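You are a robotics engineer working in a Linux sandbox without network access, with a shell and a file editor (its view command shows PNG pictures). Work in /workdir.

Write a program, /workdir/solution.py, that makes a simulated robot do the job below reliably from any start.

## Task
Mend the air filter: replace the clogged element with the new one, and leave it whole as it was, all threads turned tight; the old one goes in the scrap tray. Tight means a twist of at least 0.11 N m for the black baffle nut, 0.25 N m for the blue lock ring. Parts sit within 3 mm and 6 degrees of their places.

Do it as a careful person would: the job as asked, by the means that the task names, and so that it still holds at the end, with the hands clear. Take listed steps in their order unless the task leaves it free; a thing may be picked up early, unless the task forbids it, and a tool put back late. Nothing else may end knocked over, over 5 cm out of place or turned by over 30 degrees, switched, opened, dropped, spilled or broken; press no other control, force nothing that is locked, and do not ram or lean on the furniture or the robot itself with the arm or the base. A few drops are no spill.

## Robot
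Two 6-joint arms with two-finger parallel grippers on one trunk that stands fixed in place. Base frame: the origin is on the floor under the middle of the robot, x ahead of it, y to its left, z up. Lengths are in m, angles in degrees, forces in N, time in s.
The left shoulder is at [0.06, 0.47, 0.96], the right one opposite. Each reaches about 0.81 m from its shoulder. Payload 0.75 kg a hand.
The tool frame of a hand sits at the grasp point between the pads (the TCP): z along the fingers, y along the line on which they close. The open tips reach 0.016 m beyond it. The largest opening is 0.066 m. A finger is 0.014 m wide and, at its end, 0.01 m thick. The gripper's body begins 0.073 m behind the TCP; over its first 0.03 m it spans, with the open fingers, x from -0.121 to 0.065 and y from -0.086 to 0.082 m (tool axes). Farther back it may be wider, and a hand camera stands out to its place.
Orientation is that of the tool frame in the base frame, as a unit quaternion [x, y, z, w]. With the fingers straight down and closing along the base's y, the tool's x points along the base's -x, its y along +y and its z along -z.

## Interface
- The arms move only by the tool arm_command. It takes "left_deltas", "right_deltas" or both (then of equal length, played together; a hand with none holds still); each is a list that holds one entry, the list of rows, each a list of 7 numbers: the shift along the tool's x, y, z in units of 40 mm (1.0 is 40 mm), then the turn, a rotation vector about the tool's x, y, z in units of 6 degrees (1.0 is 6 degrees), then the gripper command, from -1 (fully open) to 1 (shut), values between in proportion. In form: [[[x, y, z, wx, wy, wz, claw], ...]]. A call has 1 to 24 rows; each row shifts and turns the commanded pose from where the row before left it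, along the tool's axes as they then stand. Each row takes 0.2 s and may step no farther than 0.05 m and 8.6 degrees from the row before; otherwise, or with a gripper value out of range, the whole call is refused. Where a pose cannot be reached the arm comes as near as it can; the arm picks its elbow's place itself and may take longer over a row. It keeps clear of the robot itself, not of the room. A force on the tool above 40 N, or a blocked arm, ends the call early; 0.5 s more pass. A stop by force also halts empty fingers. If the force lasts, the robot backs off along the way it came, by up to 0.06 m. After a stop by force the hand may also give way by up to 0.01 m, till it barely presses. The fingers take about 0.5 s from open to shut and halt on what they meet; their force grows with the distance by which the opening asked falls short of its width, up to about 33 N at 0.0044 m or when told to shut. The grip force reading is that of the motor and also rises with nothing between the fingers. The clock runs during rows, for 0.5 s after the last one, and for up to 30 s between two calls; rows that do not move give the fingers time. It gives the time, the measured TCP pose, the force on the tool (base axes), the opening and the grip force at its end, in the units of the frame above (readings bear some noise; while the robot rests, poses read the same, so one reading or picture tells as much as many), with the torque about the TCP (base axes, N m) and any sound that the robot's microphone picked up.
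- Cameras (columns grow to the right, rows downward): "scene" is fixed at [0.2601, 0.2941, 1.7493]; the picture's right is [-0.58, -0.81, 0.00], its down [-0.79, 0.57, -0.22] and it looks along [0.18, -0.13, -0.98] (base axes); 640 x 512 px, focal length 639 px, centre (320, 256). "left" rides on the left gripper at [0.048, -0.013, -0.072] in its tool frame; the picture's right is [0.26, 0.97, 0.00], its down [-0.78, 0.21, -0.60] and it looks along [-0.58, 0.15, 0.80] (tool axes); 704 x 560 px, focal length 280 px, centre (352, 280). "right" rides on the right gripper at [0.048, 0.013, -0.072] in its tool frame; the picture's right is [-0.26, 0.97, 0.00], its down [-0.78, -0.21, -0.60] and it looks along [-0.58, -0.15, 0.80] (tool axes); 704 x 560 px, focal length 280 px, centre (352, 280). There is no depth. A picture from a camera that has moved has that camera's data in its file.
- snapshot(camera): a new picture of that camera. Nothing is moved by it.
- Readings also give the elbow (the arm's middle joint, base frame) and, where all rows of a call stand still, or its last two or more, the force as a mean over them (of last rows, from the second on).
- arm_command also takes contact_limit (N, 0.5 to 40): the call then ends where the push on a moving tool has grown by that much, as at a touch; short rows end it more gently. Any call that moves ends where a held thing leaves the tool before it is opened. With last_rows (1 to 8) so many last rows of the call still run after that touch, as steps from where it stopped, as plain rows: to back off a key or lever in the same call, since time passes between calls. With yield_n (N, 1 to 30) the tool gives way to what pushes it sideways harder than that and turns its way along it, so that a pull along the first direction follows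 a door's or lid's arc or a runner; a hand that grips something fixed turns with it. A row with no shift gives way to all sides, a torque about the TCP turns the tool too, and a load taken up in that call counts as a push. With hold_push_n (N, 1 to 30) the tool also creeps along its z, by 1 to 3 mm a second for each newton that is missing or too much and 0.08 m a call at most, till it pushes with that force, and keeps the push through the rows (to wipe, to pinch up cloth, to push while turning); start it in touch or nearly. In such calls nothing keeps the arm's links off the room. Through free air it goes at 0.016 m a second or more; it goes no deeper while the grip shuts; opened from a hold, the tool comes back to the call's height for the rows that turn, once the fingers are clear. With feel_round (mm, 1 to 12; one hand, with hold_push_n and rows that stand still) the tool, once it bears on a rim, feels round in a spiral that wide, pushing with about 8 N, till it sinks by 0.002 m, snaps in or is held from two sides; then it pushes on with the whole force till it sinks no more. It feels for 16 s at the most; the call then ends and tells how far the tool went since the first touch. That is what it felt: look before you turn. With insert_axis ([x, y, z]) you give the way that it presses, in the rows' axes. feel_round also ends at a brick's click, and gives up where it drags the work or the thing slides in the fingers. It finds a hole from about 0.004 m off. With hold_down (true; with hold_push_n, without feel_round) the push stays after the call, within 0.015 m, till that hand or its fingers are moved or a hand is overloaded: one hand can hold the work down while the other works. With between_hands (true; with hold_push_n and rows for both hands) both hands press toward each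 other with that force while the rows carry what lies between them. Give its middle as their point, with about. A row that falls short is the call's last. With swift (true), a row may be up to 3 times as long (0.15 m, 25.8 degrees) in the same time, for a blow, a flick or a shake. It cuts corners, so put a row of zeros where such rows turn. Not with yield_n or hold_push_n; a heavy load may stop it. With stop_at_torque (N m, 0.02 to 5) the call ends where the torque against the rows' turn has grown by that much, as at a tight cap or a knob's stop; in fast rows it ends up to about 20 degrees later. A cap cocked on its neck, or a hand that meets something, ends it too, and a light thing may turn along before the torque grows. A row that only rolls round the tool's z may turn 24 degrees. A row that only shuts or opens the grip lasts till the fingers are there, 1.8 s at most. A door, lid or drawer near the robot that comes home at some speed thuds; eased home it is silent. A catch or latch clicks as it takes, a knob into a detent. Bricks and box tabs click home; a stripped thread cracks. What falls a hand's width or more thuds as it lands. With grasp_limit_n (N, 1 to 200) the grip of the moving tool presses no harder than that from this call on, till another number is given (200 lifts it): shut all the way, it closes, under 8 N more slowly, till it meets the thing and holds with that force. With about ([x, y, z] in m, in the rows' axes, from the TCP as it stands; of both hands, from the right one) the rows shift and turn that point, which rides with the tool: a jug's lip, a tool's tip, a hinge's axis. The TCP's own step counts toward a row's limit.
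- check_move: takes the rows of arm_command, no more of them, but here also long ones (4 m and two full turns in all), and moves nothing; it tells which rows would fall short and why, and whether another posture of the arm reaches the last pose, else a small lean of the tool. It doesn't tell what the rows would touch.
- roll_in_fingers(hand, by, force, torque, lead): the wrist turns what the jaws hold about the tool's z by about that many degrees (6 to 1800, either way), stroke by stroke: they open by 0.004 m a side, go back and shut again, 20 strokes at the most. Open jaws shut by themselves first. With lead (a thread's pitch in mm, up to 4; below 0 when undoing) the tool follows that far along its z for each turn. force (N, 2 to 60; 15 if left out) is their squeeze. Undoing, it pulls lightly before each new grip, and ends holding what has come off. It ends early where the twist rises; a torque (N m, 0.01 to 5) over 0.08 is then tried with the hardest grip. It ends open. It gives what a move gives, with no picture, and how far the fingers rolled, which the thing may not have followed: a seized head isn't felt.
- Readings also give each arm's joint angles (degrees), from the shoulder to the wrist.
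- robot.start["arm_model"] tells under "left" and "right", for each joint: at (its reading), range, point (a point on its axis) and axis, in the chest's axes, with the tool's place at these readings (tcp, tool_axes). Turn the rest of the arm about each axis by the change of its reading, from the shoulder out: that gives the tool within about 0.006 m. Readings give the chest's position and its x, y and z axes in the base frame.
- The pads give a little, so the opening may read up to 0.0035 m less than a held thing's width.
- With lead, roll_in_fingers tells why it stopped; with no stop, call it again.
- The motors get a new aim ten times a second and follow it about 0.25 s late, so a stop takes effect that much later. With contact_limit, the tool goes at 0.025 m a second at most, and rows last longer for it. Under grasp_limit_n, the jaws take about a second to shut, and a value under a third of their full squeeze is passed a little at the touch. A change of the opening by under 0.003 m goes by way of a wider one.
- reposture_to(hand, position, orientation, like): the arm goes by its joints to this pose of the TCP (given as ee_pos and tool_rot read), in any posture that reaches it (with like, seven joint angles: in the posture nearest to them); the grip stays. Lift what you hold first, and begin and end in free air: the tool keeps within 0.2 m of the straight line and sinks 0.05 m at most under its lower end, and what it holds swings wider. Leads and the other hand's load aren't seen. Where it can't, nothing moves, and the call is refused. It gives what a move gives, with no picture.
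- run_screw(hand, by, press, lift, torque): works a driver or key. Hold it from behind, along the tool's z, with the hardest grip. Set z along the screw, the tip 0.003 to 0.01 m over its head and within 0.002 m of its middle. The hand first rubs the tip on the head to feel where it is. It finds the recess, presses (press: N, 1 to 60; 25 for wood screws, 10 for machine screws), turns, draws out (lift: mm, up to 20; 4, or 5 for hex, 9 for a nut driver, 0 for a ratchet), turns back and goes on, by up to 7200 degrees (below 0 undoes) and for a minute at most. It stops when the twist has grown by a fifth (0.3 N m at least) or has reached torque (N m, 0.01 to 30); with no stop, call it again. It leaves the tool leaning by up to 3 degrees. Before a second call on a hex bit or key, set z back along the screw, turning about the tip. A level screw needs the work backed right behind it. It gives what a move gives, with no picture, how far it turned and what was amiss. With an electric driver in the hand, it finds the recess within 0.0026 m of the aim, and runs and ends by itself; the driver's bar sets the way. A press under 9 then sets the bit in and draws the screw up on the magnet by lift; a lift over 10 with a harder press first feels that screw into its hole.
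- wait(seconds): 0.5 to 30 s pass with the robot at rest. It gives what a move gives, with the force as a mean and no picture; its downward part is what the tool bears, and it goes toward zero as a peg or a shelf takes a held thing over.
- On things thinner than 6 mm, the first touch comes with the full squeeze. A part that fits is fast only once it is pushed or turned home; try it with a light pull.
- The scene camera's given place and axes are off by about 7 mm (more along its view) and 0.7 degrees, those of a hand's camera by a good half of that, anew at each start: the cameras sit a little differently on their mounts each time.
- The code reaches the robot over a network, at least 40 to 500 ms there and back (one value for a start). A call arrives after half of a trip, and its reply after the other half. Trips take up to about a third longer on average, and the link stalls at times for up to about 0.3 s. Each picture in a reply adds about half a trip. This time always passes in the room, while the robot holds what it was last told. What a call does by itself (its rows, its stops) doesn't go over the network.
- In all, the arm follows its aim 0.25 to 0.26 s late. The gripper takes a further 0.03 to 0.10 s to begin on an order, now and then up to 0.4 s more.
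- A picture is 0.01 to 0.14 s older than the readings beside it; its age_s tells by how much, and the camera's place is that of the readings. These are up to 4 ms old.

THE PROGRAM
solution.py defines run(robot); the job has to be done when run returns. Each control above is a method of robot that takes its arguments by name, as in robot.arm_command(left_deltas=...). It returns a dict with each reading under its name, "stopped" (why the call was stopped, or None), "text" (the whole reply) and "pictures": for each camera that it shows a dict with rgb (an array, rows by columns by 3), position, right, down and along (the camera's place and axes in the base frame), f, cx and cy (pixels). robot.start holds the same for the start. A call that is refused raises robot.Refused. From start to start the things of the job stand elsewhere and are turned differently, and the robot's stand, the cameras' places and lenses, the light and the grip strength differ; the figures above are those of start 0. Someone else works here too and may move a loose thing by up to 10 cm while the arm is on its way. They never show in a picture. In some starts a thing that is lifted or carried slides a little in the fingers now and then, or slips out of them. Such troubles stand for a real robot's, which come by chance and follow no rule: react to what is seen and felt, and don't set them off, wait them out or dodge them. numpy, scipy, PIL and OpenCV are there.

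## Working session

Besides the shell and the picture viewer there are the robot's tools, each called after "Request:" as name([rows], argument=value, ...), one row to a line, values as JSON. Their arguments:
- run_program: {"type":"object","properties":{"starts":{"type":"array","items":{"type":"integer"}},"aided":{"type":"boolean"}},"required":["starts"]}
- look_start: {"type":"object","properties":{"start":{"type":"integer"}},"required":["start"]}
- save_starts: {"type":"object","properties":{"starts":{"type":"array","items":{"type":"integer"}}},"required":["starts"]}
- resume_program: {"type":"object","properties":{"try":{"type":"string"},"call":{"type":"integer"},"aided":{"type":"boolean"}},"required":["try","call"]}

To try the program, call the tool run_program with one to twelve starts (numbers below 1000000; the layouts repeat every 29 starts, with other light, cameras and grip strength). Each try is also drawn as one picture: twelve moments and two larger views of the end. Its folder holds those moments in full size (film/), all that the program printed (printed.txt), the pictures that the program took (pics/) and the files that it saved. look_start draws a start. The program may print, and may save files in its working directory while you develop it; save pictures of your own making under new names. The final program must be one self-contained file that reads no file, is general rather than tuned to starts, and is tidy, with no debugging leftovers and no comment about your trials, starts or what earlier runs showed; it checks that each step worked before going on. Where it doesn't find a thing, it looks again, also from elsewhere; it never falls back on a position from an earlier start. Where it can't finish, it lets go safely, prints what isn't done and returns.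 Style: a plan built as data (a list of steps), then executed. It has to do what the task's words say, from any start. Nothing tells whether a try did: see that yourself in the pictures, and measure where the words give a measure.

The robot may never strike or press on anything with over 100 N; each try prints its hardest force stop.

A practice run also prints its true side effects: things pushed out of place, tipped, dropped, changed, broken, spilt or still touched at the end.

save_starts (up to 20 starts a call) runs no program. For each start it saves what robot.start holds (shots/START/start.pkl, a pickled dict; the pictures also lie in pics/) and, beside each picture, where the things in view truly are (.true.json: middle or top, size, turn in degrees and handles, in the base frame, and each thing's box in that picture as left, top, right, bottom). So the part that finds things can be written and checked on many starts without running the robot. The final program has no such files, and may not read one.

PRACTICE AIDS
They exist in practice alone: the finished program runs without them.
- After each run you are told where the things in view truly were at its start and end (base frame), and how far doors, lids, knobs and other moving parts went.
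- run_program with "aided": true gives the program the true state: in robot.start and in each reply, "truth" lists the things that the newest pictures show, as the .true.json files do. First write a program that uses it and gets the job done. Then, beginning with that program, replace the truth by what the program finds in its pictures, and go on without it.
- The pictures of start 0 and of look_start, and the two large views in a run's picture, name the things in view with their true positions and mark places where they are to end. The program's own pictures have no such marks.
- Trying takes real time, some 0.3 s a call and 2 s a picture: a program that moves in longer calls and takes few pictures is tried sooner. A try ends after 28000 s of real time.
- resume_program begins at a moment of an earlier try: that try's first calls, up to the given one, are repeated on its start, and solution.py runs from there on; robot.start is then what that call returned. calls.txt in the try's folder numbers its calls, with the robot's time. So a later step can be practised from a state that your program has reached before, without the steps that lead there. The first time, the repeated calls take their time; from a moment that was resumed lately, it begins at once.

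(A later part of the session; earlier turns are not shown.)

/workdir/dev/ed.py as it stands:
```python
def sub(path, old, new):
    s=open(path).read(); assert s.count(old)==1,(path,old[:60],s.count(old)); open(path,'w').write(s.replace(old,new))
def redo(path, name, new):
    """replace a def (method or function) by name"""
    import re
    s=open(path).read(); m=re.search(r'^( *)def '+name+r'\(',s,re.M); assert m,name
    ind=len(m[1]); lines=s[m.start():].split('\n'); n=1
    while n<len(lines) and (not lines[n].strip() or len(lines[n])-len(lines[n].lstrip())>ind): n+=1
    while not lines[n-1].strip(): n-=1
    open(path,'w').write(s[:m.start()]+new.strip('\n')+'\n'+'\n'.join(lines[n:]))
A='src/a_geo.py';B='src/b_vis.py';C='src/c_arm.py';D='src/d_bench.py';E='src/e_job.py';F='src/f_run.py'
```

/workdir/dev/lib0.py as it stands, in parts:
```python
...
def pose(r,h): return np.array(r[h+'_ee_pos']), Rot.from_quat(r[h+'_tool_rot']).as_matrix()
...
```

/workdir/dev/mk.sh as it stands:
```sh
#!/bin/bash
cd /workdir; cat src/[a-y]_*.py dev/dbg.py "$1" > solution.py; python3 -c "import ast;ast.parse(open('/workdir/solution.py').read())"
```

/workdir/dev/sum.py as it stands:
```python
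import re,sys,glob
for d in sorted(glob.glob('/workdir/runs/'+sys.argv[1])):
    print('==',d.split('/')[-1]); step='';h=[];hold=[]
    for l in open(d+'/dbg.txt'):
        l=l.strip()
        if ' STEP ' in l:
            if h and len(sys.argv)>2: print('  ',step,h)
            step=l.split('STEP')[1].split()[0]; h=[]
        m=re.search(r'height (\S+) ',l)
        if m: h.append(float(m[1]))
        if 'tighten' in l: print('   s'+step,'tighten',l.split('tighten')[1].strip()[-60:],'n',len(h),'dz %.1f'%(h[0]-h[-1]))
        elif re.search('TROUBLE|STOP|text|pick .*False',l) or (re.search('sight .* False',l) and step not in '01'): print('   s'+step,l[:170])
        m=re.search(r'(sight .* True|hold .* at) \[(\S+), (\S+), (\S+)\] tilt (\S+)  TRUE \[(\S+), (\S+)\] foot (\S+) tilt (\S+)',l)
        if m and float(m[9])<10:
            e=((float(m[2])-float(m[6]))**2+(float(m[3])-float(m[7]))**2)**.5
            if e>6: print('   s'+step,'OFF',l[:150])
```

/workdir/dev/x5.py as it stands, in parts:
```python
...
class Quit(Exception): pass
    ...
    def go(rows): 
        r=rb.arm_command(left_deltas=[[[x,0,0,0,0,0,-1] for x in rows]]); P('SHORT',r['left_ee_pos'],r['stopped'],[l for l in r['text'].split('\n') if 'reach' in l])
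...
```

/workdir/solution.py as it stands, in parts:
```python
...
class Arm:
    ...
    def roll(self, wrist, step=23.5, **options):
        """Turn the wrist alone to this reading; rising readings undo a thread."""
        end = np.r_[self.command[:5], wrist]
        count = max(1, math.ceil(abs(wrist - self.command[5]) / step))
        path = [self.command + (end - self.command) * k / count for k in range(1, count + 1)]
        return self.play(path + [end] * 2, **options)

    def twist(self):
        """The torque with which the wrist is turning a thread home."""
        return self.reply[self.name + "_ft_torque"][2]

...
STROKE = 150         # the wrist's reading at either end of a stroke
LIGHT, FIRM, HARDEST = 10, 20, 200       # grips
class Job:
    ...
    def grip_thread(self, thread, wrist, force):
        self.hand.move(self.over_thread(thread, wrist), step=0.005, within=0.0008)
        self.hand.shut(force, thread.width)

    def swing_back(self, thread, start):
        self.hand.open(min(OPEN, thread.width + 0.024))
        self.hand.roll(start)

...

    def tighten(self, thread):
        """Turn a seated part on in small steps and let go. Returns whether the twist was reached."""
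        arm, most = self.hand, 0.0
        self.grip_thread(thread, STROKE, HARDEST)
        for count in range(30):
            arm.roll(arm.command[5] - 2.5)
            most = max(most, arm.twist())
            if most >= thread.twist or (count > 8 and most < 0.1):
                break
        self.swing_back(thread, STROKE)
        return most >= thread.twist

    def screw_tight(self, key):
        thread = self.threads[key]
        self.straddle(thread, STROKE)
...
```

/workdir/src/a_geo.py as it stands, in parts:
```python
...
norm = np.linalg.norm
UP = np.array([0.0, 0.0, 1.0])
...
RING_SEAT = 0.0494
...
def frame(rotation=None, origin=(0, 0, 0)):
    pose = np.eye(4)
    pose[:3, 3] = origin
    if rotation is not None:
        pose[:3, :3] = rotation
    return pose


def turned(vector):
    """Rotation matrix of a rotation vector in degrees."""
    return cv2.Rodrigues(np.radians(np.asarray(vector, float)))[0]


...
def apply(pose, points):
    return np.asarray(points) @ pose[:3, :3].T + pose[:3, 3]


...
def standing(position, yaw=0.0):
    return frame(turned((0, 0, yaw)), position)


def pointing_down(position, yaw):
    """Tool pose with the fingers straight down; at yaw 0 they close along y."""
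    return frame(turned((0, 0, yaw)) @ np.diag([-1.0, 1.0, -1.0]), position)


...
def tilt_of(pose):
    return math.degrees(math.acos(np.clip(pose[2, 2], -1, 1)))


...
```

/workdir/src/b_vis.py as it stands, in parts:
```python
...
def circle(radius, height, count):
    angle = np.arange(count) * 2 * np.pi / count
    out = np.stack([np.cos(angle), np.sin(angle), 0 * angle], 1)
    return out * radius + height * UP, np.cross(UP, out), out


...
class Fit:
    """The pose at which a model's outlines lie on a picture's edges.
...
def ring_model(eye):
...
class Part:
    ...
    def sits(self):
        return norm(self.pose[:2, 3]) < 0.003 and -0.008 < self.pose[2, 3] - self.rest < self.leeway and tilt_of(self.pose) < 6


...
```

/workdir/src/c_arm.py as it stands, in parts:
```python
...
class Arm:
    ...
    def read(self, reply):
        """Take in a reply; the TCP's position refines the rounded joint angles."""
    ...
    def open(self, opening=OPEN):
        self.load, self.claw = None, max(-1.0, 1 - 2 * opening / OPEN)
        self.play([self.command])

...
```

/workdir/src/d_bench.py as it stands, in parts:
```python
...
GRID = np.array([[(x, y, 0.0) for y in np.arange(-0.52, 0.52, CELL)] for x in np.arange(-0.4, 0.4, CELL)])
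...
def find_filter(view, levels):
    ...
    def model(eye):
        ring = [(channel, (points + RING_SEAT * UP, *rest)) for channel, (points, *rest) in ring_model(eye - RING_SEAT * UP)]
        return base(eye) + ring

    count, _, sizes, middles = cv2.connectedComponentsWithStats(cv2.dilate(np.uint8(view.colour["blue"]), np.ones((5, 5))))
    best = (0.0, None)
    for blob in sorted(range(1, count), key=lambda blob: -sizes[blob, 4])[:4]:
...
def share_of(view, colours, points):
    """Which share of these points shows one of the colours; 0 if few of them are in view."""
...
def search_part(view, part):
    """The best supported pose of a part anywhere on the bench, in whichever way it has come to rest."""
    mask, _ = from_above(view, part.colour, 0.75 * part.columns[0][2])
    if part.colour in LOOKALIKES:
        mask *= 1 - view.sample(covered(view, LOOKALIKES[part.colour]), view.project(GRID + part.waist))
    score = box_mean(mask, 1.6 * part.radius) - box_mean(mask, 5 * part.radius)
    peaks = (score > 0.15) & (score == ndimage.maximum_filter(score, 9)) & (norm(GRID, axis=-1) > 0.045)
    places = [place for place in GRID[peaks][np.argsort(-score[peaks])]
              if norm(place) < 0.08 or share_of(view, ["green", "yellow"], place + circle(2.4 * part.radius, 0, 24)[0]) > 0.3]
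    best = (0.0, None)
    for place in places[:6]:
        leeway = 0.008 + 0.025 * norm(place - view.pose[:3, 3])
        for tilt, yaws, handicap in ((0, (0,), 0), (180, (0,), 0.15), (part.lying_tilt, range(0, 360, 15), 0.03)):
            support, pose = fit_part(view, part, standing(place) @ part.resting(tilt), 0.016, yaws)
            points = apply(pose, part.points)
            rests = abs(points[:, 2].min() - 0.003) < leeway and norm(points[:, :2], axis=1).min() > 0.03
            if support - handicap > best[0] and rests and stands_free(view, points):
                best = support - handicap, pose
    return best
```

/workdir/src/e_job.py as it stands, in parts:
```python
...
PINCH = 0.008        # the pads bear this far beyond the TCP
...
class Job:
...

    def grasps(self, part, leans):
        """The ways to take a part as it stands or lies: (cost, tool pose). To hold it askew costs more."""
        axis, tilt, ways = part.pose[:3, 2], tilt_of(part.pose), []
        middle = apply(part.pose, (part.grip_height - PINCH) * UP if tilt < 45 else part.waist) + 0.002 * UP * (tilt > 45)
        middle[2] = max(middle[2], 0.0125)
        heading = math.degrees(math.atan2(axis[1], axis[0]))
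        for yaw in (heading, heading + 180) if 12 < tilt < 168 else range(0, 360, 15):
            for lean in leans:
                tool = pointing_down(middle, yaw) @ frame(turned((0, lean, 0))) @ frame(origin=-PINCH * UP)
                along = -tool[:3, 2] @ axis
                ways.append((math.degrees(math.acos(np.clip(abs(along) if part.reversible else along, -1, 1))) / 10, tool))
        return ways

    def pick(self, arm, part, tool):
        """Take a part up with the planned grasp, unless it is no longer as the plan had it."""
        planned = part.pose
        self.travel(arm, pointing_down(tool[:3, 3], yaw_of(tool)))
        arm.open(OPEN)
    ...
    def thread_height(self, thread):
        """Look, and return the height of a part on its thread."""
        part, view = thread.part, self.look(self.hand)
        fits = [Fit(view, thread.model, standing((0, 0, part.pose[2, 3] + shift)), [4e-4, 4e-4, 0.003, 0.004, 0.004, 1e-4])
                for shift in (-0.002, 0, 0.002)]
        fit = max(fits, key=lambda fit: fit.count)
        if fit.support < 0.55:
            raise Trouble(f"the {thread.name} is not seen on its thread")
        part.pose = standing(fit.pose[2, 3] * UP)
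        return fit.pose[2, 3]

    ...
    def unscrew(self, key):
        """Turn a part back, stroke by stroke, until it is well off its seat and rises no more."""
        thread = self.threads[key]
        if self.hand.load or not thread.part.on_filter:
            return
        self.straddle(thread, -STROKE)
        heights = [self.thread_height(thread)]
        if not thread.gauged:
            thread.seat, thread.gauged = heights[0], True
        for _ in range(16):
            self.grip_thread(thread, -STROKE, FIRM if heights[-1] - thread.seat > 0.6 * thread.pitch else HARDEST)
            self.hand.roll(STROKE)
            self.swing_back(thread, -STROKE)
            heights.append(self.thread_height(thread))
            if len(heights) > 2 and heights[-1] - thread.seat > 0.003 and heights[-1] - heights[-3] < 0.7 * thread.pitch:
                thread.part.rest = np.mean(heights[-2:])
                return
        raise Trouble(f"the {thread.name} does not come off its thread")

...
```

```bash
cd /workdir; python3 - <<'EOF'
exec(open('dev/ed.py').read())
sub(B,'''        return norm(self.pose[:2, 3]) < 0.003 and -0.008 < self.pose[2, 3] - self.rest < self.leeway and tilt_of(self.pose) < 6
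''','''        aside, above = norm(self.pose[:2, 3]), self.pose[2, 3] - self.rest
        return aside < 0.003 and -0.008 < above < self.leeway and tilt_of(self.pose) < 6
''')
sub(D,'''        ring = [(channel, (points + RING_SEAT * UP, *rest)) for channel, (points, *rest) in ring_model(eye - RING_SEAT * UP)]
        return base(eye) + ring

    count, _, sizes, middles = cv2.connectedComponentsWithStats(cv2.dilate(np.uint8(view.colour["blue"]), np.ones((5, 5))))
''','''        seat = RING_SEAT * UP
        return base(eye) + [(channel, (points + seat, *rest)) for channel, (points, *rest) in ring_model(eye - seat)]

    blue = cv2.dilate(np.uint8(view.colour["blue"]), np.ones((5, 5)))
    count, _, sizes, middles = cv2.connectedComponentsWithStats(blue)
''')
sub(D,'''    places = [place for place in GRID[peaks][np.argsort(-score[peaks])]
              if norm(place) < 0.08 or share_of(view, ["green", "yellow"], place + circle(2.4 * part.radius, 0, 24)[0]) > 0.3]
''','''    halo = circle(2.4 * part.radius, 0, 24)[0]
    places = [place for place in GRID[peaks][np.argsort(-score[peaks])]
              if norm(place) < 0.08 or share_of(view, ["green", "yellow"], place + halo) > 0.3]
''')
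redo(E,'grasps','''
    def grasps(self, part, leans):
        """The ways to take a part as it stands or lies: (cost, tool pose). To hold it askew costs more."""
        axis, tilt, ways = part.pose[:3, 2], tilt_of(part.pose), []
        if tilt < 45:
            middle = apply(part.pose, (part.grip_height - PINCH) * UP)
        else:
            middle = apply(part.pose, part.waist)
            middle[2] = max(middle[2] + 0.002, 0.0125)
        heading = math.degrees(math.atan2(axis[1], axis[0]))
        for yaw in (heading, heading + 180) if 12 < tilt < 168 else range(0, 360, 15):
            for lean in leans:
                tool = pointing_down(middle, yaw) @ frame(turned((0, lean, 0))) @ frame(origin=-PINCH * UP)
                along = np.clip(-tool[:3, 2] @ axis, -1, 1)
                ways.append((math.degrees(math.acos(abs(along) if part.reversible else along)) / 10, tool))
        return ways
''')
sub(E,'''        fits = [Fit(view, thread.model, standing((0, 0, part.pose[2, 3] + shift)), [4e-4, 4e-4, 0.003, 0.004, 0.004, 1e-4])
                for shift in (-0.002, 0, 0.002)]
''','''        spread = [4e-4, 4e-4, 0.003, 0.004, 0.004, 1e-4]
        fits = [Fit(view, thread.model, standing((part.pose[2, 3] + up) * UP), spread) for up in (-0.002, 0, 0.002)]
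''')
sub(E,'''            if len(heights) > 2 and heights[-1] - thread.seat > 0.003 and heights[-1] - heights[-3] < 0.7 * thread.pitch:
''','''            rising = len(heights) < 3 or heights[-1] - heights[-3] >= 0.7 * thread.pitch
            if not rising and heights[-1] - thread.seat > 0.003:
''')
EOF
awk 'length>120 {print FILENAME": "FNR": "length": "$0}' src/*.py; python3 -m pyflakes --version 2>/dev/null; dev/mk.sh dev/x0.py
```

```text
(no output)
```

Request:
run_program(starts=[400,401,402,403,404,405,406,407,408,409,410,411], aided=true)

```text
start 400: the program ran to its end; ended at 812 s after 483 calls; force stops 0; side effects: none; picture: runs/035_start400/film.png
truly, at the start (base frame, m): yellow swirl ring middle [0.365, 0.08, 0.796], turned -90.0 degrees; new element middle [0.358, -0.115, 0.755], turned 94.0 degrees; clear filter bowl middle [0.365, 0.08, 0.831], turned -90.0 degrees; black baffle nut middle [0.365, 0.08, 0.836], turned -90.0 degrees; blue lock ring middle [0.365, 0.08, 0.797], turned -90.0 degrees; clogged element middle [0.365, 0.08, 0.814], turned -90.0 degrees; filter scrap top [0.344, 0.253, 0.744], turned -72.0 degrees; scrap tray middle [0.344, 0.253, 0.754], turned -72.0 degrees; leaflet middle [0.6, 0.128, 0.873], turned -105.0 degrees
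truly, at the end (base frame, m): yellow swirl ring middle [0.365, 0.08, 0.796], turned -90.0 degrees; new element middle [0.364, 0.08, 0.814], turned 72.0 degrees; clear filter bowl middle [0.365, 0.079, 0.831], turned -90.0 degrees; black baffle nut middle [0.365, 0.08, 0.836], turned -19.0 degrees; blue lock ring middle [0.365, 0.08, 0.797], turned 130.0 degrees; clogged element middle [0.347, 0.253, 0.759], turned -45.0 degrees; filter scrap top [0.344, 0.252, 0.744], turned -72.0 degrees; green abrasive flap middle [0.331, -0.494, 0.766], turned 0.0 degrees; blue abrasive flap middle [0.395, -0.494, 0.766], turned 0.0 degrees; red abrasive flap middle [0.459, -0.494, 0.766], turned 0.0 degrees; blue abrasive flap middle [0.331, -0.54, 0.766], turned 0.0 degrees; red abrasive flap middle [0.395, -0.54, 0.766], turned 0.0 degrees; blue abrasive flap middle [0.459, -0.54, 0.766], turned 0.0 degrees; cream flap holder middle [0.395, -0.54, 0.747], turned -90.0 degrees; red abrasive flap middle [0.331, -0.586, 0.766], turned 0.0 degrees; green abrasive flap middle [0.395, -0.586, 0.766], turned 0.0 degrees
The filter is mended and the clogged element is in the scrap tray.

start 401: the program ran to its end; ended at 884 s after 490 calls; force stops 0; side effects: none; picture: runs/035_start401/film.png
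truly, at the start (base frame, m): yellow swirl ring middle [0.415, 0.08, 0.796], turned -90.0 degrees; new element middle [0.527, -0.077, 0.755], turned -152.0 degrees; clear filter bowl middle [0.415, 0.08, 0.831], turned -90.0 degrees; black baffle nut middle [0.415, 0.08, 0.836], turned -90.0 degrees; blue lock ring middle [0.415, 0.08, 0.797], turned -90.0 degrees; clogged element middle [0.415, 0.08, 0.814], turned -90.0 degrees; filter scrap top [0.347, 0.3, 0.744], turned -94.0 degrees; scrap tray middle [0.347, 0.3, 0.754], turned -94.0 degrees
truly, at the end (base frame, m): new element middle [0.415, 0.08, 0.814], turned -150.0 degrees; clear filter bowl middle [0.415, 0.08, 0.831], turned -91.0 degrees; black baffle nut middle [0.415, 0.08, 0.836], turned 41.0 degrees; blue lock ring middle [0.415, 0.08, 0.797], turned 89.0 degrees; clogged element middle [0.35, 0.298, 0.759], turned -75.0 degrees; filter scrap top [0.348, 0.3, 0.744], turned -94.0 degrees; green abrasive flap middle [0.381, -0.494, 0.766], turned 0.0 degrees; blue abrasive flap middle [0.445, -0.494, 0.766], turned 0.0 degrees; blue abrasive flap middle [0.381, -0.54, 0.766], turned 0.0 degrees; scrap tray middle [0.348, 0.3, 0.754], turned -94.0 degrees; red abrasive flap middle [0.445, -0.54, 0.766], turned 0.0 degrees; red abrasive flap middle [0.509, -0.494, 0.766], turned 0.0 degrees; red abrasive flap middle [0.381, -0.586, 0.766], turned 0.0 degrees; cream flap holder middle [0.445, -0.54, 0.747], turned -90.0 degrees; green abrasive flap middle [0.445, -0.586, 0.766], turned 0.0 degrees; green abrasive flap middle [0.509, -0.586, 0.766], turned 0.0 degrees
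The filter is mended and the clogged element is in the scrap tray.

start 402: the program ran to its end; ended at 879 s after 493 calls; force stops 0; side effects: none; picture: runs/035_start402/film.png
truly, at the start (base frame, m): yellow swirl ring middle [0.465, 0.08, 0.796], turned -90.0 degrees; new element middle [0.516, -0.171, 0.755], turned -12.0 degrees; clear filter bowl middle [0.465, 0.08, 0.831], turned -90.0 degrees; black baffle nut middle [0.465, 0.08, 0.836], turned -90.0 degrees; blue lock ring middle [0.465, 0.08, 0.797], turned -90.0 degrees; clogged element middle [0.465, 0.08, 0.814], turned -90.0 degrees; filter scrap top [0.526, 0.312, 0.744], turned -98.0 degrees; scrap tray middle [0.526, 0.312, 0.754], turned -98.0 degrees; leaflet middle [0.749, 0.192, 0.873], turned -91.0 degrees
truly, at the end (base frame, m): yellow swirl ring middle [0.465, 0.08, 0.796], turned -90.0 degrees; new element middle [0.465, 0.08, 0.814], turned -14.0 degrees; clear filter bowl middle [0.465, 0.08, 0.831], turned -92.0 degrees; black baffle nut middle [0.465, 0.08, 0.836], turned -46.0 degrees; blue lock ring middle [0.465, 0.08, 0.797], turned 130.0 degrees; clogged element middle [0.526, 0.311, 0.759], turned -75.0 degrees; filter scrap top [0.526, 0.312, 0.744], turned -98.0 degrees; green abrasive flap middle [0.431, -0.494, 0.766], turned 0.0 degrees; blue abrasive flap middle [0.431, -0.54, 0.766], turned 0.0 degrees; blue abrasive flap middle [0.495, -0.494, 0.766], turned 0.0 degrees; red abrasive flap middle [0.431, -0.586, 0.766], turned 0.0 degrees; red abrasive flap middle [0.495, -0.54, 0.766], turned 0.0 degrees; cream flap holder middle [0.495, -0.54, 0.747], turned -90.0 degrees; scrap tray middle [0.526, 0.312, 0.754], turned -98.0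 degrees; red abrasive flap middle [0.559, -0.494, 0.766], turned 0.0 degrees; green abrasive flap middle [0.495, -0.586, 0.766], turned 0.0 degrees
The filter is mended and the clogged element is in the scrap tray.

start 403: the program ran to its end; ended at 758 s after 432 calls; force stops 0; side effects: none; picture: runs/035_start403/film.png
truly, at the start (base frame, m): yellow swirl ring middle [0.365, 0.13, 0.796], turned -90.0 degrees; new element middle [0.485, 0.077, 0.755], turned 78.0 degrees; clear filter bowl middle [0.365, 0.13, 0.831], turned -90.0 degrees; black baffle nut middle [0.365, 0.13, 0.836], turned -90.0 degrees; blue lock ring middle [0.365, 0.13, 0.797], turned -90.0 degrees; clogged element middle [0.365, 0.13, 0.814], turned -90.0 degrees; filter scrap top [0.434, 0.325, 0.744], turned -76.0 degrees; scrap tray middle [0.434, 0.325, 0.754], turned -76.0 degrees; leaflet middle [0.674, 0.022, 0.873], turned -101.0 degrees
truly, at the end (base frame, m): new element middle [0.365, 0.13, 0.814], turned 75.0 degrees; clear filter bowl middle [0.365, 0.13, 0.831], turned -91.0 degrees; black baffle nut middle [0.365, 0.13, 0.836], turned 27.0 degrees; blue lock ring middle [0.365, 0.13, 0.797], turned 149.0 degrees; clogged element middle [0.434, 0.324, 0.759], turned -60.0 degrees; filter scrap top [0.434, 0.325, 0.744], turned -76.0 degrees; green abrasive flap middle [0.331, -0.444, 0.766], turned 0.0 degrees; blue abrasive flap middle [0.395, -0.444, 0.766], turned 0.0 degrees; blue abrasive flap middle [0.331, -0.49, 0.766], turned 0.0 degrees; red abrasive flap middle [0.395, -0.49, 0.766], turned 0.0 degrees; red abrasive flap middle [0.459, -0.444, 0.766], turned 0.0 degrees; red abrasive flap middle [0.331, -0.536, 0.766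], turned 0.0 degrees; green abrasive flap middle [0.395, -0.536, 0.766], turned 0.0 degrees; blue abrasive flap middle [0.459, -0.49, 0.766], turned 0.0 degrees; cream flap holder middle [0.395, -0.49, 0.747], turned -90.0 degrees; scrap tray middle [0.434, 0.325, 0.754], turned -76.0 degrees
The filter is mended and the clogged element is in the scrap tray.

start 404: the program ran to its end; ended at 834 s after 456 calls; force stops 0; side effects: none; picture: runs/035_start404/film.png
truly, at the start (base frame, m): yellow swirl ring middle [0.465, 0.08, 0.796], turned -90.0 degrees; new element middle [0.542, -0.233, 0.755], turned -125.0 degrees; clear filter bowl middle [0.465, 0.08, 0.831], turned -90.0 degrees; black baffle nut middle [0.465, 0.08, 0.836], turned -90.0 degrees; blue lock ring middle [0.465, 0.08, 0.797], turned -90.0 degrees; clogged element middle [0.465, 0.08, 0.814], turned -90.0 degrees; filter scrap top [0.433, 0.295, 0.744], turned -120.0 degrees; scrap tray middle [0.433, 0.295, 0.754], turned -120.0 degrees; leaflet middle [0.714, 0.085, 0.873], turned -109.0 degrees
truly, at the end (base frame, m): new element middle [0.465, 0.08, 0.814], turned -170.0 degrees; clear filter bowl middle [0.465, 0.08, 0.831], turned -90.0 degrees; black baffle nut middle [0.465, 0.08, 0.836], turned -6.0 degrees; blue lock ring middle [0.465, 0.08, 0.797], turned -160.0 degrees; clogged element middle [0.43, 0.297, 0.759], turned -74.0 degrees; filter scrap top [0.433, 0.295, 0.744], turned -120.0 degrees; green abrasive flap middle [0.431, -0.494, 0.766], turned 0.0 degrees; blue abrasive flap middle [0.431, -0.54, 0.766], turned 0.0 degrees; blue abrasive flap middle [0.495, -0.494, 0.766], turned 0.0 degrees; scrap tray middle [0.433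, 0.295, 0.754], turned -120.0 degrees; red abrasive flap middle [0.431, -0.586, 0.766], turned 0.0 degrees; red abrasive flap middle [0.495, -0.54, 0.766], turned 0.0 degrees; cream flap holder middle [0.495, -0.54, 0.747], turned -90.0 degrees; red abrasive flap middle [0.559, -0.494, 0.766], turned 0.0 degrees; green abrasive flap middle [0.495, -0.586, 0.766], turned 0.0 degrees
The filter is mended and the clogged element is in the scrap tray.

start 405: the program ran to its end; ended at 776 s after 434 calls; force stops 0; side effects: none; picture: runs/035_start405/film.png
truly, at the start (base frame, m): yellow swirl ring middle [0.465, 0.13, 0.796], turned -90.0 degrees; new element middle [0.349, 0.058, 0.755], turned -68.0 degrees; clear filter bowl middle [0.465, 0.13, 0.831], turned -90.0 degrees; black baffle nut middle [0.465, 0.13, 0.836], turned -90.0 degrees; blue lock ring middle [0.465, 0.13, 0.797], turned -90.0 degrees; clogged element middle [0.465, 0.13, 0.814], turned -90.0 degrees; filter scrap top [0.395, 0.355, 0.744], turned -76.0 degrees; scrap tray middle [0.395, 0.355, 0.754], turned -76.0 degrees
truly, at the end (base frame, m): yellow swirl ring middle [0.465, 0.13, 0.796], turned -90.0 degrees; new element middle [0.465, 0.13, 0.814], turned -68.0 degrees; clear filter bowl middle [0.466, 0.13, 0.831], turned -91.0 degrees; black baffle nut middle [0.465, 0.13, 0.836], turned 51.0 degrees; blue lock ring middle [0.465, 0.13, 0.797], turned 150.0 degrees; clogged element middle [0.396, 0.355, 0.759], turned -30.0 degrees; filter scrap top [0.396, 0.355, 0.744], turned -76.0 degrees; green abrasive flap middle [0.431, -0.444, 0.766], turned 0.0 degrees; blue abrasive flap middle [0.431, -0.49, 0.766], turned 0.0 degrees; scrap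 tray middle [0.396, 0.355, 0.754], turned -76.0 degrees; blue abrasive flap middle [0.495, -0.444, 0.766], turned 0.0 degrees; red abrasive flap middle [0.431, -0.536, 0.766], turned 0.0 degrees; red abrasive flap middle [0.495, -0.49, 0.766], turned 0.0 degrees; green abrasive flap middle [0.495, -0.536, 0.766], turned 0.0 degrees; cream flap holder middle [0.495, -0.49, 0.747], turned -90.0 degrees; red abrasive flap middle [0.559, -0.444, 0.766], turned 0.0 degrees
The filter is mended and the clogged element is in the scrap tray.

start 406: the program ran to its end; ended at 924 s after 547 calls; force stops 0; side effects: none; picture: runs/035_start406/film.png
truly, at the start (base frame, m): yellow swirl ring middle [0.515, 0.13, 0.796], turned -90.0 degrees; new element middle [0.45, -0.128, 0.755], turned -66.0 degrees; clear filter bowl middle [0.515, 0.13, 0.831], turned -90.0 degrees; black baffle nut middle [0.515, 0.13, 0.836], turned -90.0 degrees; blue lock ring middle [0.515, 0.13, 0.797], turned -90.0 degrees; clogged element middle [0.515, 0.13, 0.814], turned -90.0 degrees; filter scrap top [0.526, 0.359, 0.744], turned -104.0 degrees
truly, at the end (base frame, m): new element middle [0.515, 0.13, 0.814], turned -75.0 degrees; clear filter bowl middle [0.515, 0.13, 0.831], turned -89.0 degrees; black baffle nut middle [0.515, 0.13, 0.836], turned 8.0 degrees; blue lock ring middle [0.515, 0.13, 0.797], turned -117.0 degrees; clogged element middle [0.527, 0.356, 0.759], turned -45.0 degrees; filter scrap top [0.527, 0.359, 0.744], turned -104.0 degrees; green abrasive flap middle [0.481, -0.444, 0.766], turned 0.0 degrees; blue abrasive flap middle [0.481, -0.49, 0.766], turned 0.0 degrees; red abrasive flap middle [0.481, -0.536, 0.766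], turned 0.0 degrees; blue abrasive flap middle [0.545, -0.444, 0.766], turned 0.0 degrees; scrap tray middle [0.527, 0.359, 0.754], turned -104.0 degrees; red abrasive flap middle [0.545, -0.49, 0.766], turned 0.0 degrees; cream flap holder middle [0.545, -0.49, 0.747], turned -90.0 degrees; red abrasive flap middle [0.609, -0.444, 0.766], turned 0.0 degrees; blue abrasive flap middle [0.609, -0.49, 0.766], turned 0.0 degrees; green abrasive flap middle [0.609, -0.536, 0.766], turned 0.0 degrees
The filter is mended and the clogged element is in the scrap tray.

start 407: the program ran to its end; ended at 1073 s after 499 calls; force stops 0; side effects: none; picture: runs/035_start407/film.png
truly, at the start (base frame, m): yellow swirl ring middle [0.415, 0.08, 0.796], turned -90.0 degrees; new element middle [0.521, -0.148, 0.755], turned -175.0 degrees; clear filter bowl middle [0.415, 0.08, 0.831], turned -90.0 degrees; black baffle nut middle [0.415, 0.08, 0.836], turned -90.0 degrees; blue lock ring middle [0.415, 0.08, 0.797], turned -90.0 degrees; clogged element middle [0.415, 0.08, 0.814], turned -90.0 degrees; filter scrap top [0.378, 0.295, 0.744], turned -73.0 degrees; scrap tray middle [0.378, 0.295, 0.754], turned -73.0 degrees; leaflet middle [0.659, 0.03, 0.873], turned -89.0 degrees
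truly, at the end (base frame, m): clear filter bowl middle [0.415, 0.08, 0.831], turned -89.0 degrees; black baffle nut middle [0.415, 0.08, 0.836], turned 15.0 degrees; clogged element middle [0.381, 0.292, 0.759], turned -59.0 degrees; filter scrap top [0.378, 0.295, 0.744], turned -73.0 degrees; green abrasive flap middle [0.381, -0.494, 0.766], turned 0.0 degrees; blue abrasive flap middle [0.445, -0.494, 0.766], turned 0.0 degrees; blue abrasive flap middle [0.381, -0.54, 0.766], turned 0.0 degrees; scrap tray middle [0.378, 0.295, 0.754], turned -73.0 degrees; red abrasive flap middle [0.445, -0.54, 0.766], turned 0.0 degrees; red abrasive flap middle [0.381, -0.586, 0.766], turned 0.0 degrees; red abrasive flap middle [0.509, -0.494, 0.766], turned 0.0 degrees; cream flap holder middle [0.445, -0.54, 0.747], turned -90.0 degrees; green abrasive flap middle [0.445, -0.586, 0.766], turned 0.0 degrees; green abrasive flap middle [0.509, -0.586, 0.766], turned 0.0 degrees
The filter is mended and the clogged element is in the scrap tray.

start 408: the program ran to its end; ended at 820 s after 480 calls; force stops 0; side effects: none; picture: runs/035_start408/film.png
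truly, at the start (base frame, m): yellow swirl ring middle [0.465, 0.08, 0.796], turned -90.0 degrees; new element middle [0.349, 0.185, 0.755], turned -29.0 degrees; clear filter bowl middle [0.465, 0.08, 0.831], turned -90.0 degrees; black baffle nut middle [0.465, 0.08, 0.836], turned -90.0 degrees; blue lock ring middle [0.465, 0.08, 0.797], turned -90.0 degrees; clogged element middle [0.465, 0.08, 0.814], turned -90.0 degrees; filter scrap top [0.407, 0.304, 0.744], turned -105.0 degrees; scrap tray middle [0.407, 0.304, 0.754], turned -105.0 degrees
truly, at the end (base frame, m): yellow swirl ring middle [0.465, 0.08, 0.796], turned -90.0 degrees; new element middle [0.465, 0.079, 0.814], turned -29.0 degrees; clear filter bowl middle [0.465, 0.08, 0.831], turned -90.0 degrees; black baffle nut middle [0.465, 0.08, 0.836], turned 72.0 degrees; blue lock ring middle [0.465, 0.08, 0.797], turned 155.0 degrees; clogged element middle [0.407, 0.304, 0.759], turned -75.0 degrees; filter scrap top [0.407, 0.304, 0.744], turned -105.0 degrees; green abrasive flap middle [0.431, -0.494, 0.766], turned 0.0 degrees; scrap tray middle [0.407, 0.304, 0.754], turned -105.0 degrees; blue abrasive flap middle [0.431, -0.54, 0.766], turned 0.0 degrees; blue abrasive flap middle [0.495, -0.494, 0.766], turned 0.0 degrees; red abrasive flap middle [0.495, -0.54, 0.766], turned 0.0 degrees; red abrasive flap middle [0.431, -0.586, 0.766], turned 0.0 degrees; cream flap holder middle [0.495, -0.54, 0.747], turned -90.0 degrees; red abrasive flap middle [0.559, -0.494, 0.766], turned 0.0 degrees; green abrasive flap middle [0.495, -0.586, 0.766], turned 0.0 degrees
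The filter is mended and the clogged element is in the scrap tray.

start 409: the program ran to its end; ended at 754 s after 443 calls; force stops 0; side effects: none; picture: runs/035_start409/film.png
truly, at the start (base frame, m): yellow swirl ring middle [0.465, 0.13, 0.796], turned -90.0 degrees; new element middle [0.353, -0.074, 0.755], turned -121.0 degrees; clear filter bowl middle [0.465, 0.13, 0.831], turned -90.0 degrees; black baffle nut middle [0.465, 0.13, 0.836], turned -90.0 degrees; blue lock ring middle [0.465, 0.13, 0.797], turned -90.0 degrees; clogged element middle [0.465, 0.13, 0.814], turned -90.0 degrees; filter scrap top [0.371, 0.384, 0.744], turned -84.0 degrees; scrap tray middle [0.371, 0.384, 0.754], turned -84.0 degrees
truly, at the end (base frame, m): yellow swirl ring middle [0.465, 0.13, 0.796], turned -88.0 degrees; new element middle [0.465, 0.13, 0.814], turned -121.0 degrees; clear filter bowl middle [0.465, 0.129, 0.831], turned -87.0 degrees; black baffle nut middle [0.465, 0.13, 0.836], turned 34.0 degrees; blue lock ring middle [0.465, 0.13, 0.797], turned 128.0 degrees; clogged element middle [0.371, 0.383, 0.759], turned -60.0 degrees; filter scrap top [0.371, 0.384, 0.744], turned -84.0 degrees; green abrasive flap middle [0.431, -0.444, 0.766], turned 0.0 degrees; scrap tray middle [0.371, 0.384, 0.754], turned -84.0 degrees; blue abrasive flap middle [0.431, -0.49, 0.766], turned 0.0 degrees; blue abrasive flap middle [0.495, -0.444, 0.766], turned 0.0 degrees; red abrasive flap middle [0.431, -0.536, 0.766], turned 0.0 degrees; red abrasive flap middle [0.495, -0.49, 0.766], turned 0.0 degrees; green abrasive flap middle [0.495, -0.536, 0.766], turned 0.0 degrees; cream flap holder middle [0.495, -0.49, 0.747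], turned -90.0 degrees; red abrasive flap middle [0.559, -0.444, 0.766], turned 0.0 degrees
The filter is mended and the clogged element is in the scrap tray.

start 410: the program ran to its end; ended at 945 s after 466 calls; force stops 0; side effects: none; picture: runs/035_start410/film.png
truly, at the start (base frame, m): yellow swirl ring middle [0.415, 0.08, 0.796], turned -90.0 degrees; new element middle [0.466, -0.185, 0.755], turned -86.0 degrees; clear filter bowl middle [0.415, 0.08, 0.831], turned -90.0 degrees; black baffle nut middle [0.415, 0.08, 0.836], turned -90.0 degrees; blue lock ring middle [0.415, 0.08, 0.797], turned -90.0 degrees; clogged element middle [0.415, 0.08, 0.814], turned -90.0 degrees; filter scrap top [0.531, 0.337, 0.744], turned -91.0 degrees; scrap tray middle [0.531, 0.337, 0.754], turned -91.0 degrees; leaflet middle [0.796, 0.158, 0.873], turned -89.0 degrees
truly, at the end (base frame, m): yellow swirl ring middle [0.415, 0.08, 0.796], turned -90.0 degrees; new element middle [0.415, 0.08, 0.814], turned -86.0 degrees; clear filter bowl middle [0.415, 0.08, 0.831], turned -90.0 degrees; black baffle nut middle [0.415, 0.08, 0.836], turned -16.0 degrees; blue lock ring middle [0.415, 0.08, 0.797], turned 72.0 degrees; clogged element middle [0.533, 0.339, 0.759], turned -60.0 degrees; filter scrap top [0.531, 0.337, 0.744], turned -91.0 degrees; green abrasive flap middle [0.381, -0.494, 0.766], turned 0.0 degrees; blue abrasive flap middle [0.445, -0.494, 0.766], turned 0.0 degrees; blue abrasive flap middle [0.381, -0.54, 0.766], turned 0.0 degrees; red abrasive flap middle [0.445, -0.54, 0.766], turned 0.0 degrees; red abrasive flap middle [0.509, -0.494, 0.766], turned 0.0 degrees; red abrasive flap middle [0.381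, -0.586, 0.766], turned 0.0 degrees; cream flap holder middle [0.445, -0.54, 0.747], turned -90.0 degrees; green abrasive flap middle [0.445, -0.586, 0.766], turned 0.0 degrees; scrap tray middle [0.531, 0.337, 0.754], turned -91.0 degrees
The filter is mended and the clogged element is in the scrap tray.

start 411: the program ran to its end; ended at 787 s after 455 calls; force stops 0; side effects: none; picture: runs/035_start411/film.png
truly, at the start (base frame, m): yellow swirl ring middle [0.415, 0.08, 0.796], turned -90.0 degrees; new element middle [0.309, -0.058, 0.755], turned 123.0 degrees; clear filter bowl middle [0.415, 0.08, 0.831], turned -90.0 degrees; black baffle nut middle [0.415, 0.08, 0.836], turned -90.0 degrees; blue lock ring middle [0.415, 0.08, 0.797], turned -90.0 degrees; clogged element middle [0.415, 0.08, 0.814], turned -90.0 degrees; filter scrap top [0.378, 0.232, 0.744], turned -83.0 degrees; scrap tray middle [0.378, 0.232, 0.754], turned -83.0 degrees; leaflet middle [0.65, -0.002, 0.873], turned -80.0 degrees
truly, at the end (base frame, m): clogged element middle [0.38, 0.231, 0.759], turned -75.0 degrees; filter scrap top [0.379, 0.231, 0.744], turned -83.0 degrees; green abrasive flap middle [0.381, -0.494, 0.766], turned 0.0 degrees; blue abrasive flap middle [0.445, -0.494, 0.766], turned 0.0 degrees; blue abrasive flap middle [0.381, -0.54, 0.766], turned 0.0 degrees; red abrasive flap middle [0.445, -0.54, 0.766], turned 0.0 degrees; red abrasive flap middle [0.509, -0.494, 0.766], turned 0.0 degrees; red abrasive flap middle [0.381, -0.586, 0.766], turned 0.0 degrees; cream flap holder middle [0.445, -0.54, 0.747], turned -90.0 degrees; green abrasive flap middle [0.445, -0.586, 0.766], turned 0.0 degrees; blue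 abrasive flap middle [0.509, -0.54, 0.766], turned 0.0 degrees; scrap tray middle [0.379, 0.231, 0.754], turned -83.0 degrees; green abrasive flap middle [0.509, -0.586, 0.766], turned 0.0 degrees
The filter is mended and the clogged element is in the scrap tray.
```

```bash
cd /workdir; python3 dev/sum.py '035*' | cut -c1-170
```

```text
== 035_start400
   s9 tighten True [0.14, 0.23, 0.26, 0.27, 0.29] n 10 dz 6.2
   s11 tighten True [0.1, 0.08, 0.24, 0.26, 0.23, 0.31, 0.36, 0.56] n 5 dz 4.4
== 035_start401
   s7 OFF 383/207   #49 sight new element True [112.4, -149.7, 4.6] tilt 0.6  TRUE [112.0, -157.0] foot 0 tilt 0 yaw -152.0
   s7 OFF 389/211   #50 sight new element True [113.3, -148.5, 0.8] tilt 0.6  TRUE [112.0, -157.0] foot 0 tilt 0 yaw -152.0
   s7 OFF 401/219   #51 sight new element True [113.8, -147.8, -0.6] tilt 0.5  TRUE [112.0, -157.0] foot 0 tilt 0 yaw -152.0
   s7 OFF 412/226   #52 hold [4.3, 0.1, 27.0] -14.5 s 0.89 at [114.6, -147.4, 25.4] tilt 0.6  TRUE [112.0, -157.0] foot 27 tilt 0 yaw -151.0
   s9 tighten True [0.19, 0.28] n 10 dz 6.4
   s11 tighten True [0.57] n 5 dz 4.5
== 035_start402
   s9 tighten True [0.2, 0.18, 0.2, 0.24, 0.31] n 9 dz 6.2
   s11 tighten True [0.3, 0.34, 0.49, 0.52, 0.63] n 4 dz 4.7
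== 035_start403
   s9 tighten True [0.14, 0.17, 0.21, 0.21, 0.22, 0.3] n 9 dz 6.5
   s11 tighten True [0.29, 0.42, 0.61] n 5 dz 4.8
== 035_start404
   s9 tighten True [0.18, 0.18, 0.18, 0.28] n 9 dz 6.1
   s11 tighten True [0.13, 0.25, 0.27, 0.37, 0.44, 0.49, 0.65] n 5 dz 4.5
== 035_start405
   s9 tighten True [0.31] n 9 dz 6.3
   s11 tighten True [0.14, 0.2, 0.26, 0.31, 0.4, 0.49, 0.6] n 5 dz 4.9
== 035_start406
   s9 tighten True [0.16, 0.23, 0.2, 0.26, 0.31] n 10 dz 6.6
   s11 tighten True [0.19, 0.25, 0.34, 0.4, 0.5, 0.58] n 5 dz 4.6
== 035_start407
   s3 OFF 176/79   #18 hold [-0.8, -0.0, 53.4] -1.2 s 0.76 at [101.1, 234.2, 130.8] tilt 1.1  TRUE [90.0, 240.0] foot 130 tilt 2 yaw 17.0
   s3 OFF 181/81   #19 hold [-0.8, 0.1, 54.0] 0.8 s 0.82 at [100.9, 232.5, 22.2] tilt 2.0  TRUE [90.0, 237.0] foot 22 tilt 1 yaw 17.0
   s3 OFF 196/88   #20 sight bowl True [100.3, 233.2, 1.8] tilt 1.0  TRUE [90.0, 238.0] foot 0 tilt 0 yaw 17.0
   s9 tighten True [0.15, 0.16, 0.15, 0.22, 0.22, 0.23, 0.25, 0.38] n 9 dz 6.2
   s11 tighten True [0.23, 0.23, 0.35, 0.51, 0.55, 0.71] n 4 dz 4.4
== 035_start408
   s0 OFF 14/7   #1 sight new element True [-114.8, 95.7, 9.1] tilt 0.7  TRUE [-116.0, 105.0] foot 0 tilt 0 yaw -29.0
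   s9 tighten True [0.17, 0.28] n 9 dz 6.2
   s11 tighten True [0.27, 0.37, 0.38, 0.47, 0.64] n 5 dz 4.3
== 035_start409
   s9 tighten True [0.2, 0.23, 0.26, 0.26, 0.32] n 9 dz 6.3
   s11 tighten True [0.33, 0.45, 0.49, 0.6] n 4 dz 4.9
== 035_start410
   s9 tighten True [0.05, 0.21, 0.27, 0.23, 0.28] n 10 dz 6.1
   s11 tighten True [0.28, 0.39, 0.42, 0.6] n 5 dz 4.7
== 035_start411
   s9 tighten True [0.27, 0.31] n 10 dz 6.1
   s11 tighten True [0.15, 0.21, 0.3, 0.34, 0.39, 0.52, 0.65] n 5 dz 4.6
```

```bash
cd /workdir; cat src/[a-y]_*.py > solution.py; python3 - <<'EOF'
import ast,re,collections
s=open('solution.py').read(); t=ast.parse(s)
names=collections.Counter(re.findall(r'[A-Za-z_]\w*',s))
defs=set()
for n in ast.walk(t):
    if isinstance(n,(ast.FunctionDef,ast.ClassDef)): defs.add(n.name)
    if isinstance(n,ast.Name) and isinstance(n.ctx,ast.Store): defs.add(n.id)
    if isinstance(n,ast.Attribute) and isinstance(n.ctx,ast.Store): defs.add(n.attr)
    if isinstance(n,ast.arg): defs.add(n.arg)
    if isinstance(n,ast.alias): defs.add((n.asname or n.name).split('.')[0])
print([d for d in defs if names[d]<2])
for f in ast.walk(t):
    if isinstance(f,ast.FunctionDef):
        st={n.id for n in ast.walk(f) if isinstance(n,ast.Name) and isinstance(n.ctx,ast.Store)}|{a.arg for a in f.args.args}
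        ld={n.id for n in ast.walk(f) if isinstance(n,ast.Name) and isinstance(n.ctx,ast.Load)}
        if st-ld-{'_','self'}: print(f.name,st-ld-{'_','self'})
print(len(s.split('\n')))
EOF
grep -n "open(\|print(\|truth\|pickle\|import " solution.py | grep -v "\.open(\|def open"; grep -n "#" solution.py | grep -v "# ---" | cut -c1-150; grep -c "Tight\|0\.11\|0\.25" solution.py; grep -n "twist" solution.py | cut -c1-150; tail -2 runs/035_start407/dbg.txt runs/035_start411/dbg.txt | cut -c1-250
```

```text
['__post_init__']
1484
7:import itertools
8:import math
9:from dataclasses import dataclass
11:import cv2
12:import numpy as np
13:from scipy import ndimage
14:from scipy.spatial.transform import Rotation
1196:        print(f"Neither hand can reach the {part.name} where it is seen.")
1471:            print(f"Trying to {words}: {trouble}.")
1481:            print("Not done:", "; ".join(words for words, *_ in PLAN[number:]) + ".")
1483:    print("The filter is mended and the clogged element is in the scrap tray.")
19:JOINTS = [0, 1, 3, 4, 5, 6]      # the third of the seven readings is a dummy
20:TIP = 0.016                      # the fingertips reach this far beyond the TCP
22:TRUNK_FRONT = 0.17               # the robot's own body reaches this far ahead
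23:BENCH_HEIGHTS = np.arange(0.68, 0.81, 0.03)      # the levels at which the filter is sought
174:# An outline is (points, tangents, outward directions). A model maps the camera's place, in the
175:# thing's own frame, to a list of (channel, outline); the channel falls off in the outward direction.
378:# Round things are stacks of columns (radius, low, high), z up from the middle of the underside.
431:    model: object            # its outlines against the bench ...
432:    close_model: object      # ... and in the fingers or on the filter
433:    grip_height: float       # of the TCP above its underside
434:    width: float             # between the pads
436:    rest: float              # its height when set on the filter
437:    leeway: float            # how much higher it may seem when it sits there
438:    sink: float = 0.0        # how much farther the hand goes down once it rests
440:    pose: object = None      # where it was last seen
441:    turn: float = 0.0        # how far carrying it has turned it
484:    seat: float              # the part's height when screwed home
485:    twist: float             # the wrist's reading that shows it tight, with a margin for friction
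486:    gauged: bool = False     # whether seat is as the camera has seen it
514:        self.state = np.zeros(10)        # six joint offsets, then the bench frame's x, y, z and yaw
518:        self.load, self.hold = None, None        # the part in the fingers and its pose in the tool frame
731:        scatter = 0.5 * max(1.0, 130 / fit.count) ** 2       # in pixels; a partial view counts for less
747:LOOKALIKES = {"white": PLATE, "black": HOUSING}      # what, of the filter itself, has a loose part's colour
860:PINCH = 0.008        # the pads bear this far beyond the TCP
861:OVER_STUD = 0.112    # a part held this high clears the filter's stud
862:STROKE = 150         # the wrist's reading at either end of a stroke
863:LIGHT, FIRM, HARDEST = 10, 20, 200       # grips
893:        self.free = np.zeros(GRID.shape[:2], bool)       # where bare bench has been seen
1443:# Each step: its words, what is done, and what is done first when it has to be tried again.
4
485:    twist: float             # the wrist's reading that shows it tight, with a margin for friction
683:    def twist(self):
884:                           grip_height=0.0206, width=0.0577, pitch=0.002, seat=RING_SEAT, twist=0.56),
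886:                          grip_height=0.0225, width=0.0215, pitch=0.001, seat=0.089, twist=0.28),
1372:        """Turn a seated part on in small steps and let go. Returns whether the twist was reached."""
1377:            most = max(most, arm.twist())
1378:            if most >= thread.twist or (count > 8 and most < 0.1):
1381:        return most >= thread.twisttail: option used in invalid context -- 2
```

```bash
cd /workdir; python3 - <<'EOF'
exec(open('dev/ed.py').read())
sub(B,"    twist: float             # the wrist's reading that shows it tight, with a margin for friction\n","    tight: float             # the twist at which it counts as tight\n")
sub(E,'twist=0.56','tight=0.25'); sub(E,'twist=0.28','tight=0.11')
redo(E,'tighten','''
    def tighten(self, thread):
        """Turn a seated part on in small steps and let go. Returns whether the twist was reached."""
        arm, most = self.hand, 0.0
        wanted = 2 * thread.tight + 0.06         # with a margin, as the wrist's friction shows in the reading
        self.grip_thread(thread, STROKE, HARDEST)
        for count in range(30):
            arm.roll(arm.command[5] - 2.5)
            most = max(most, arm.twist())
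            if most >= wanted or (count > 8 and most < 0.1):
                break
        self.swing_back(thread, STROKE)
        return most >= wanted
''')
print(2*.11+.06, 2*.25+.06, .28>=2*.11+.06, .56>=2*.25+.06)
EOF
cat src/[a-y]_*.py > solution.py; python3 -c "import runpy; runpy.run_path('/workdir/solution.py')"; cp solution.py dev/solution_036.py; md5sum solution.py; for s in 407 411; do tail -n 2 runs/035_start$s/dbg.txt | head -n 1 | cut -c1-250; done
```

```text
0.28 0.56 True True
9d037746b797b569bf8e1b21f555ea18  solution.py
1072/499 {'new element': ([0.415, 0.08, 0.814], 0), 'black baffle nut': ([0.415, 0.08, 0.836], 0), 'blue lock ring': ([0.415, 0.08, 0.797], 0), 'clogged element': ([0.381, 0.292, 0.759], 0)}
787/455 {'new element': ([0.415, 0.08, 0.814], 0), 'black baffle nut': ([0.415, 0.08, 0.836], 0), 'blue lock ring': ([0.415, 0.08, 0.797], 0), 'clogged element': ([0.38, 0.231, 0.759], 0)}
```

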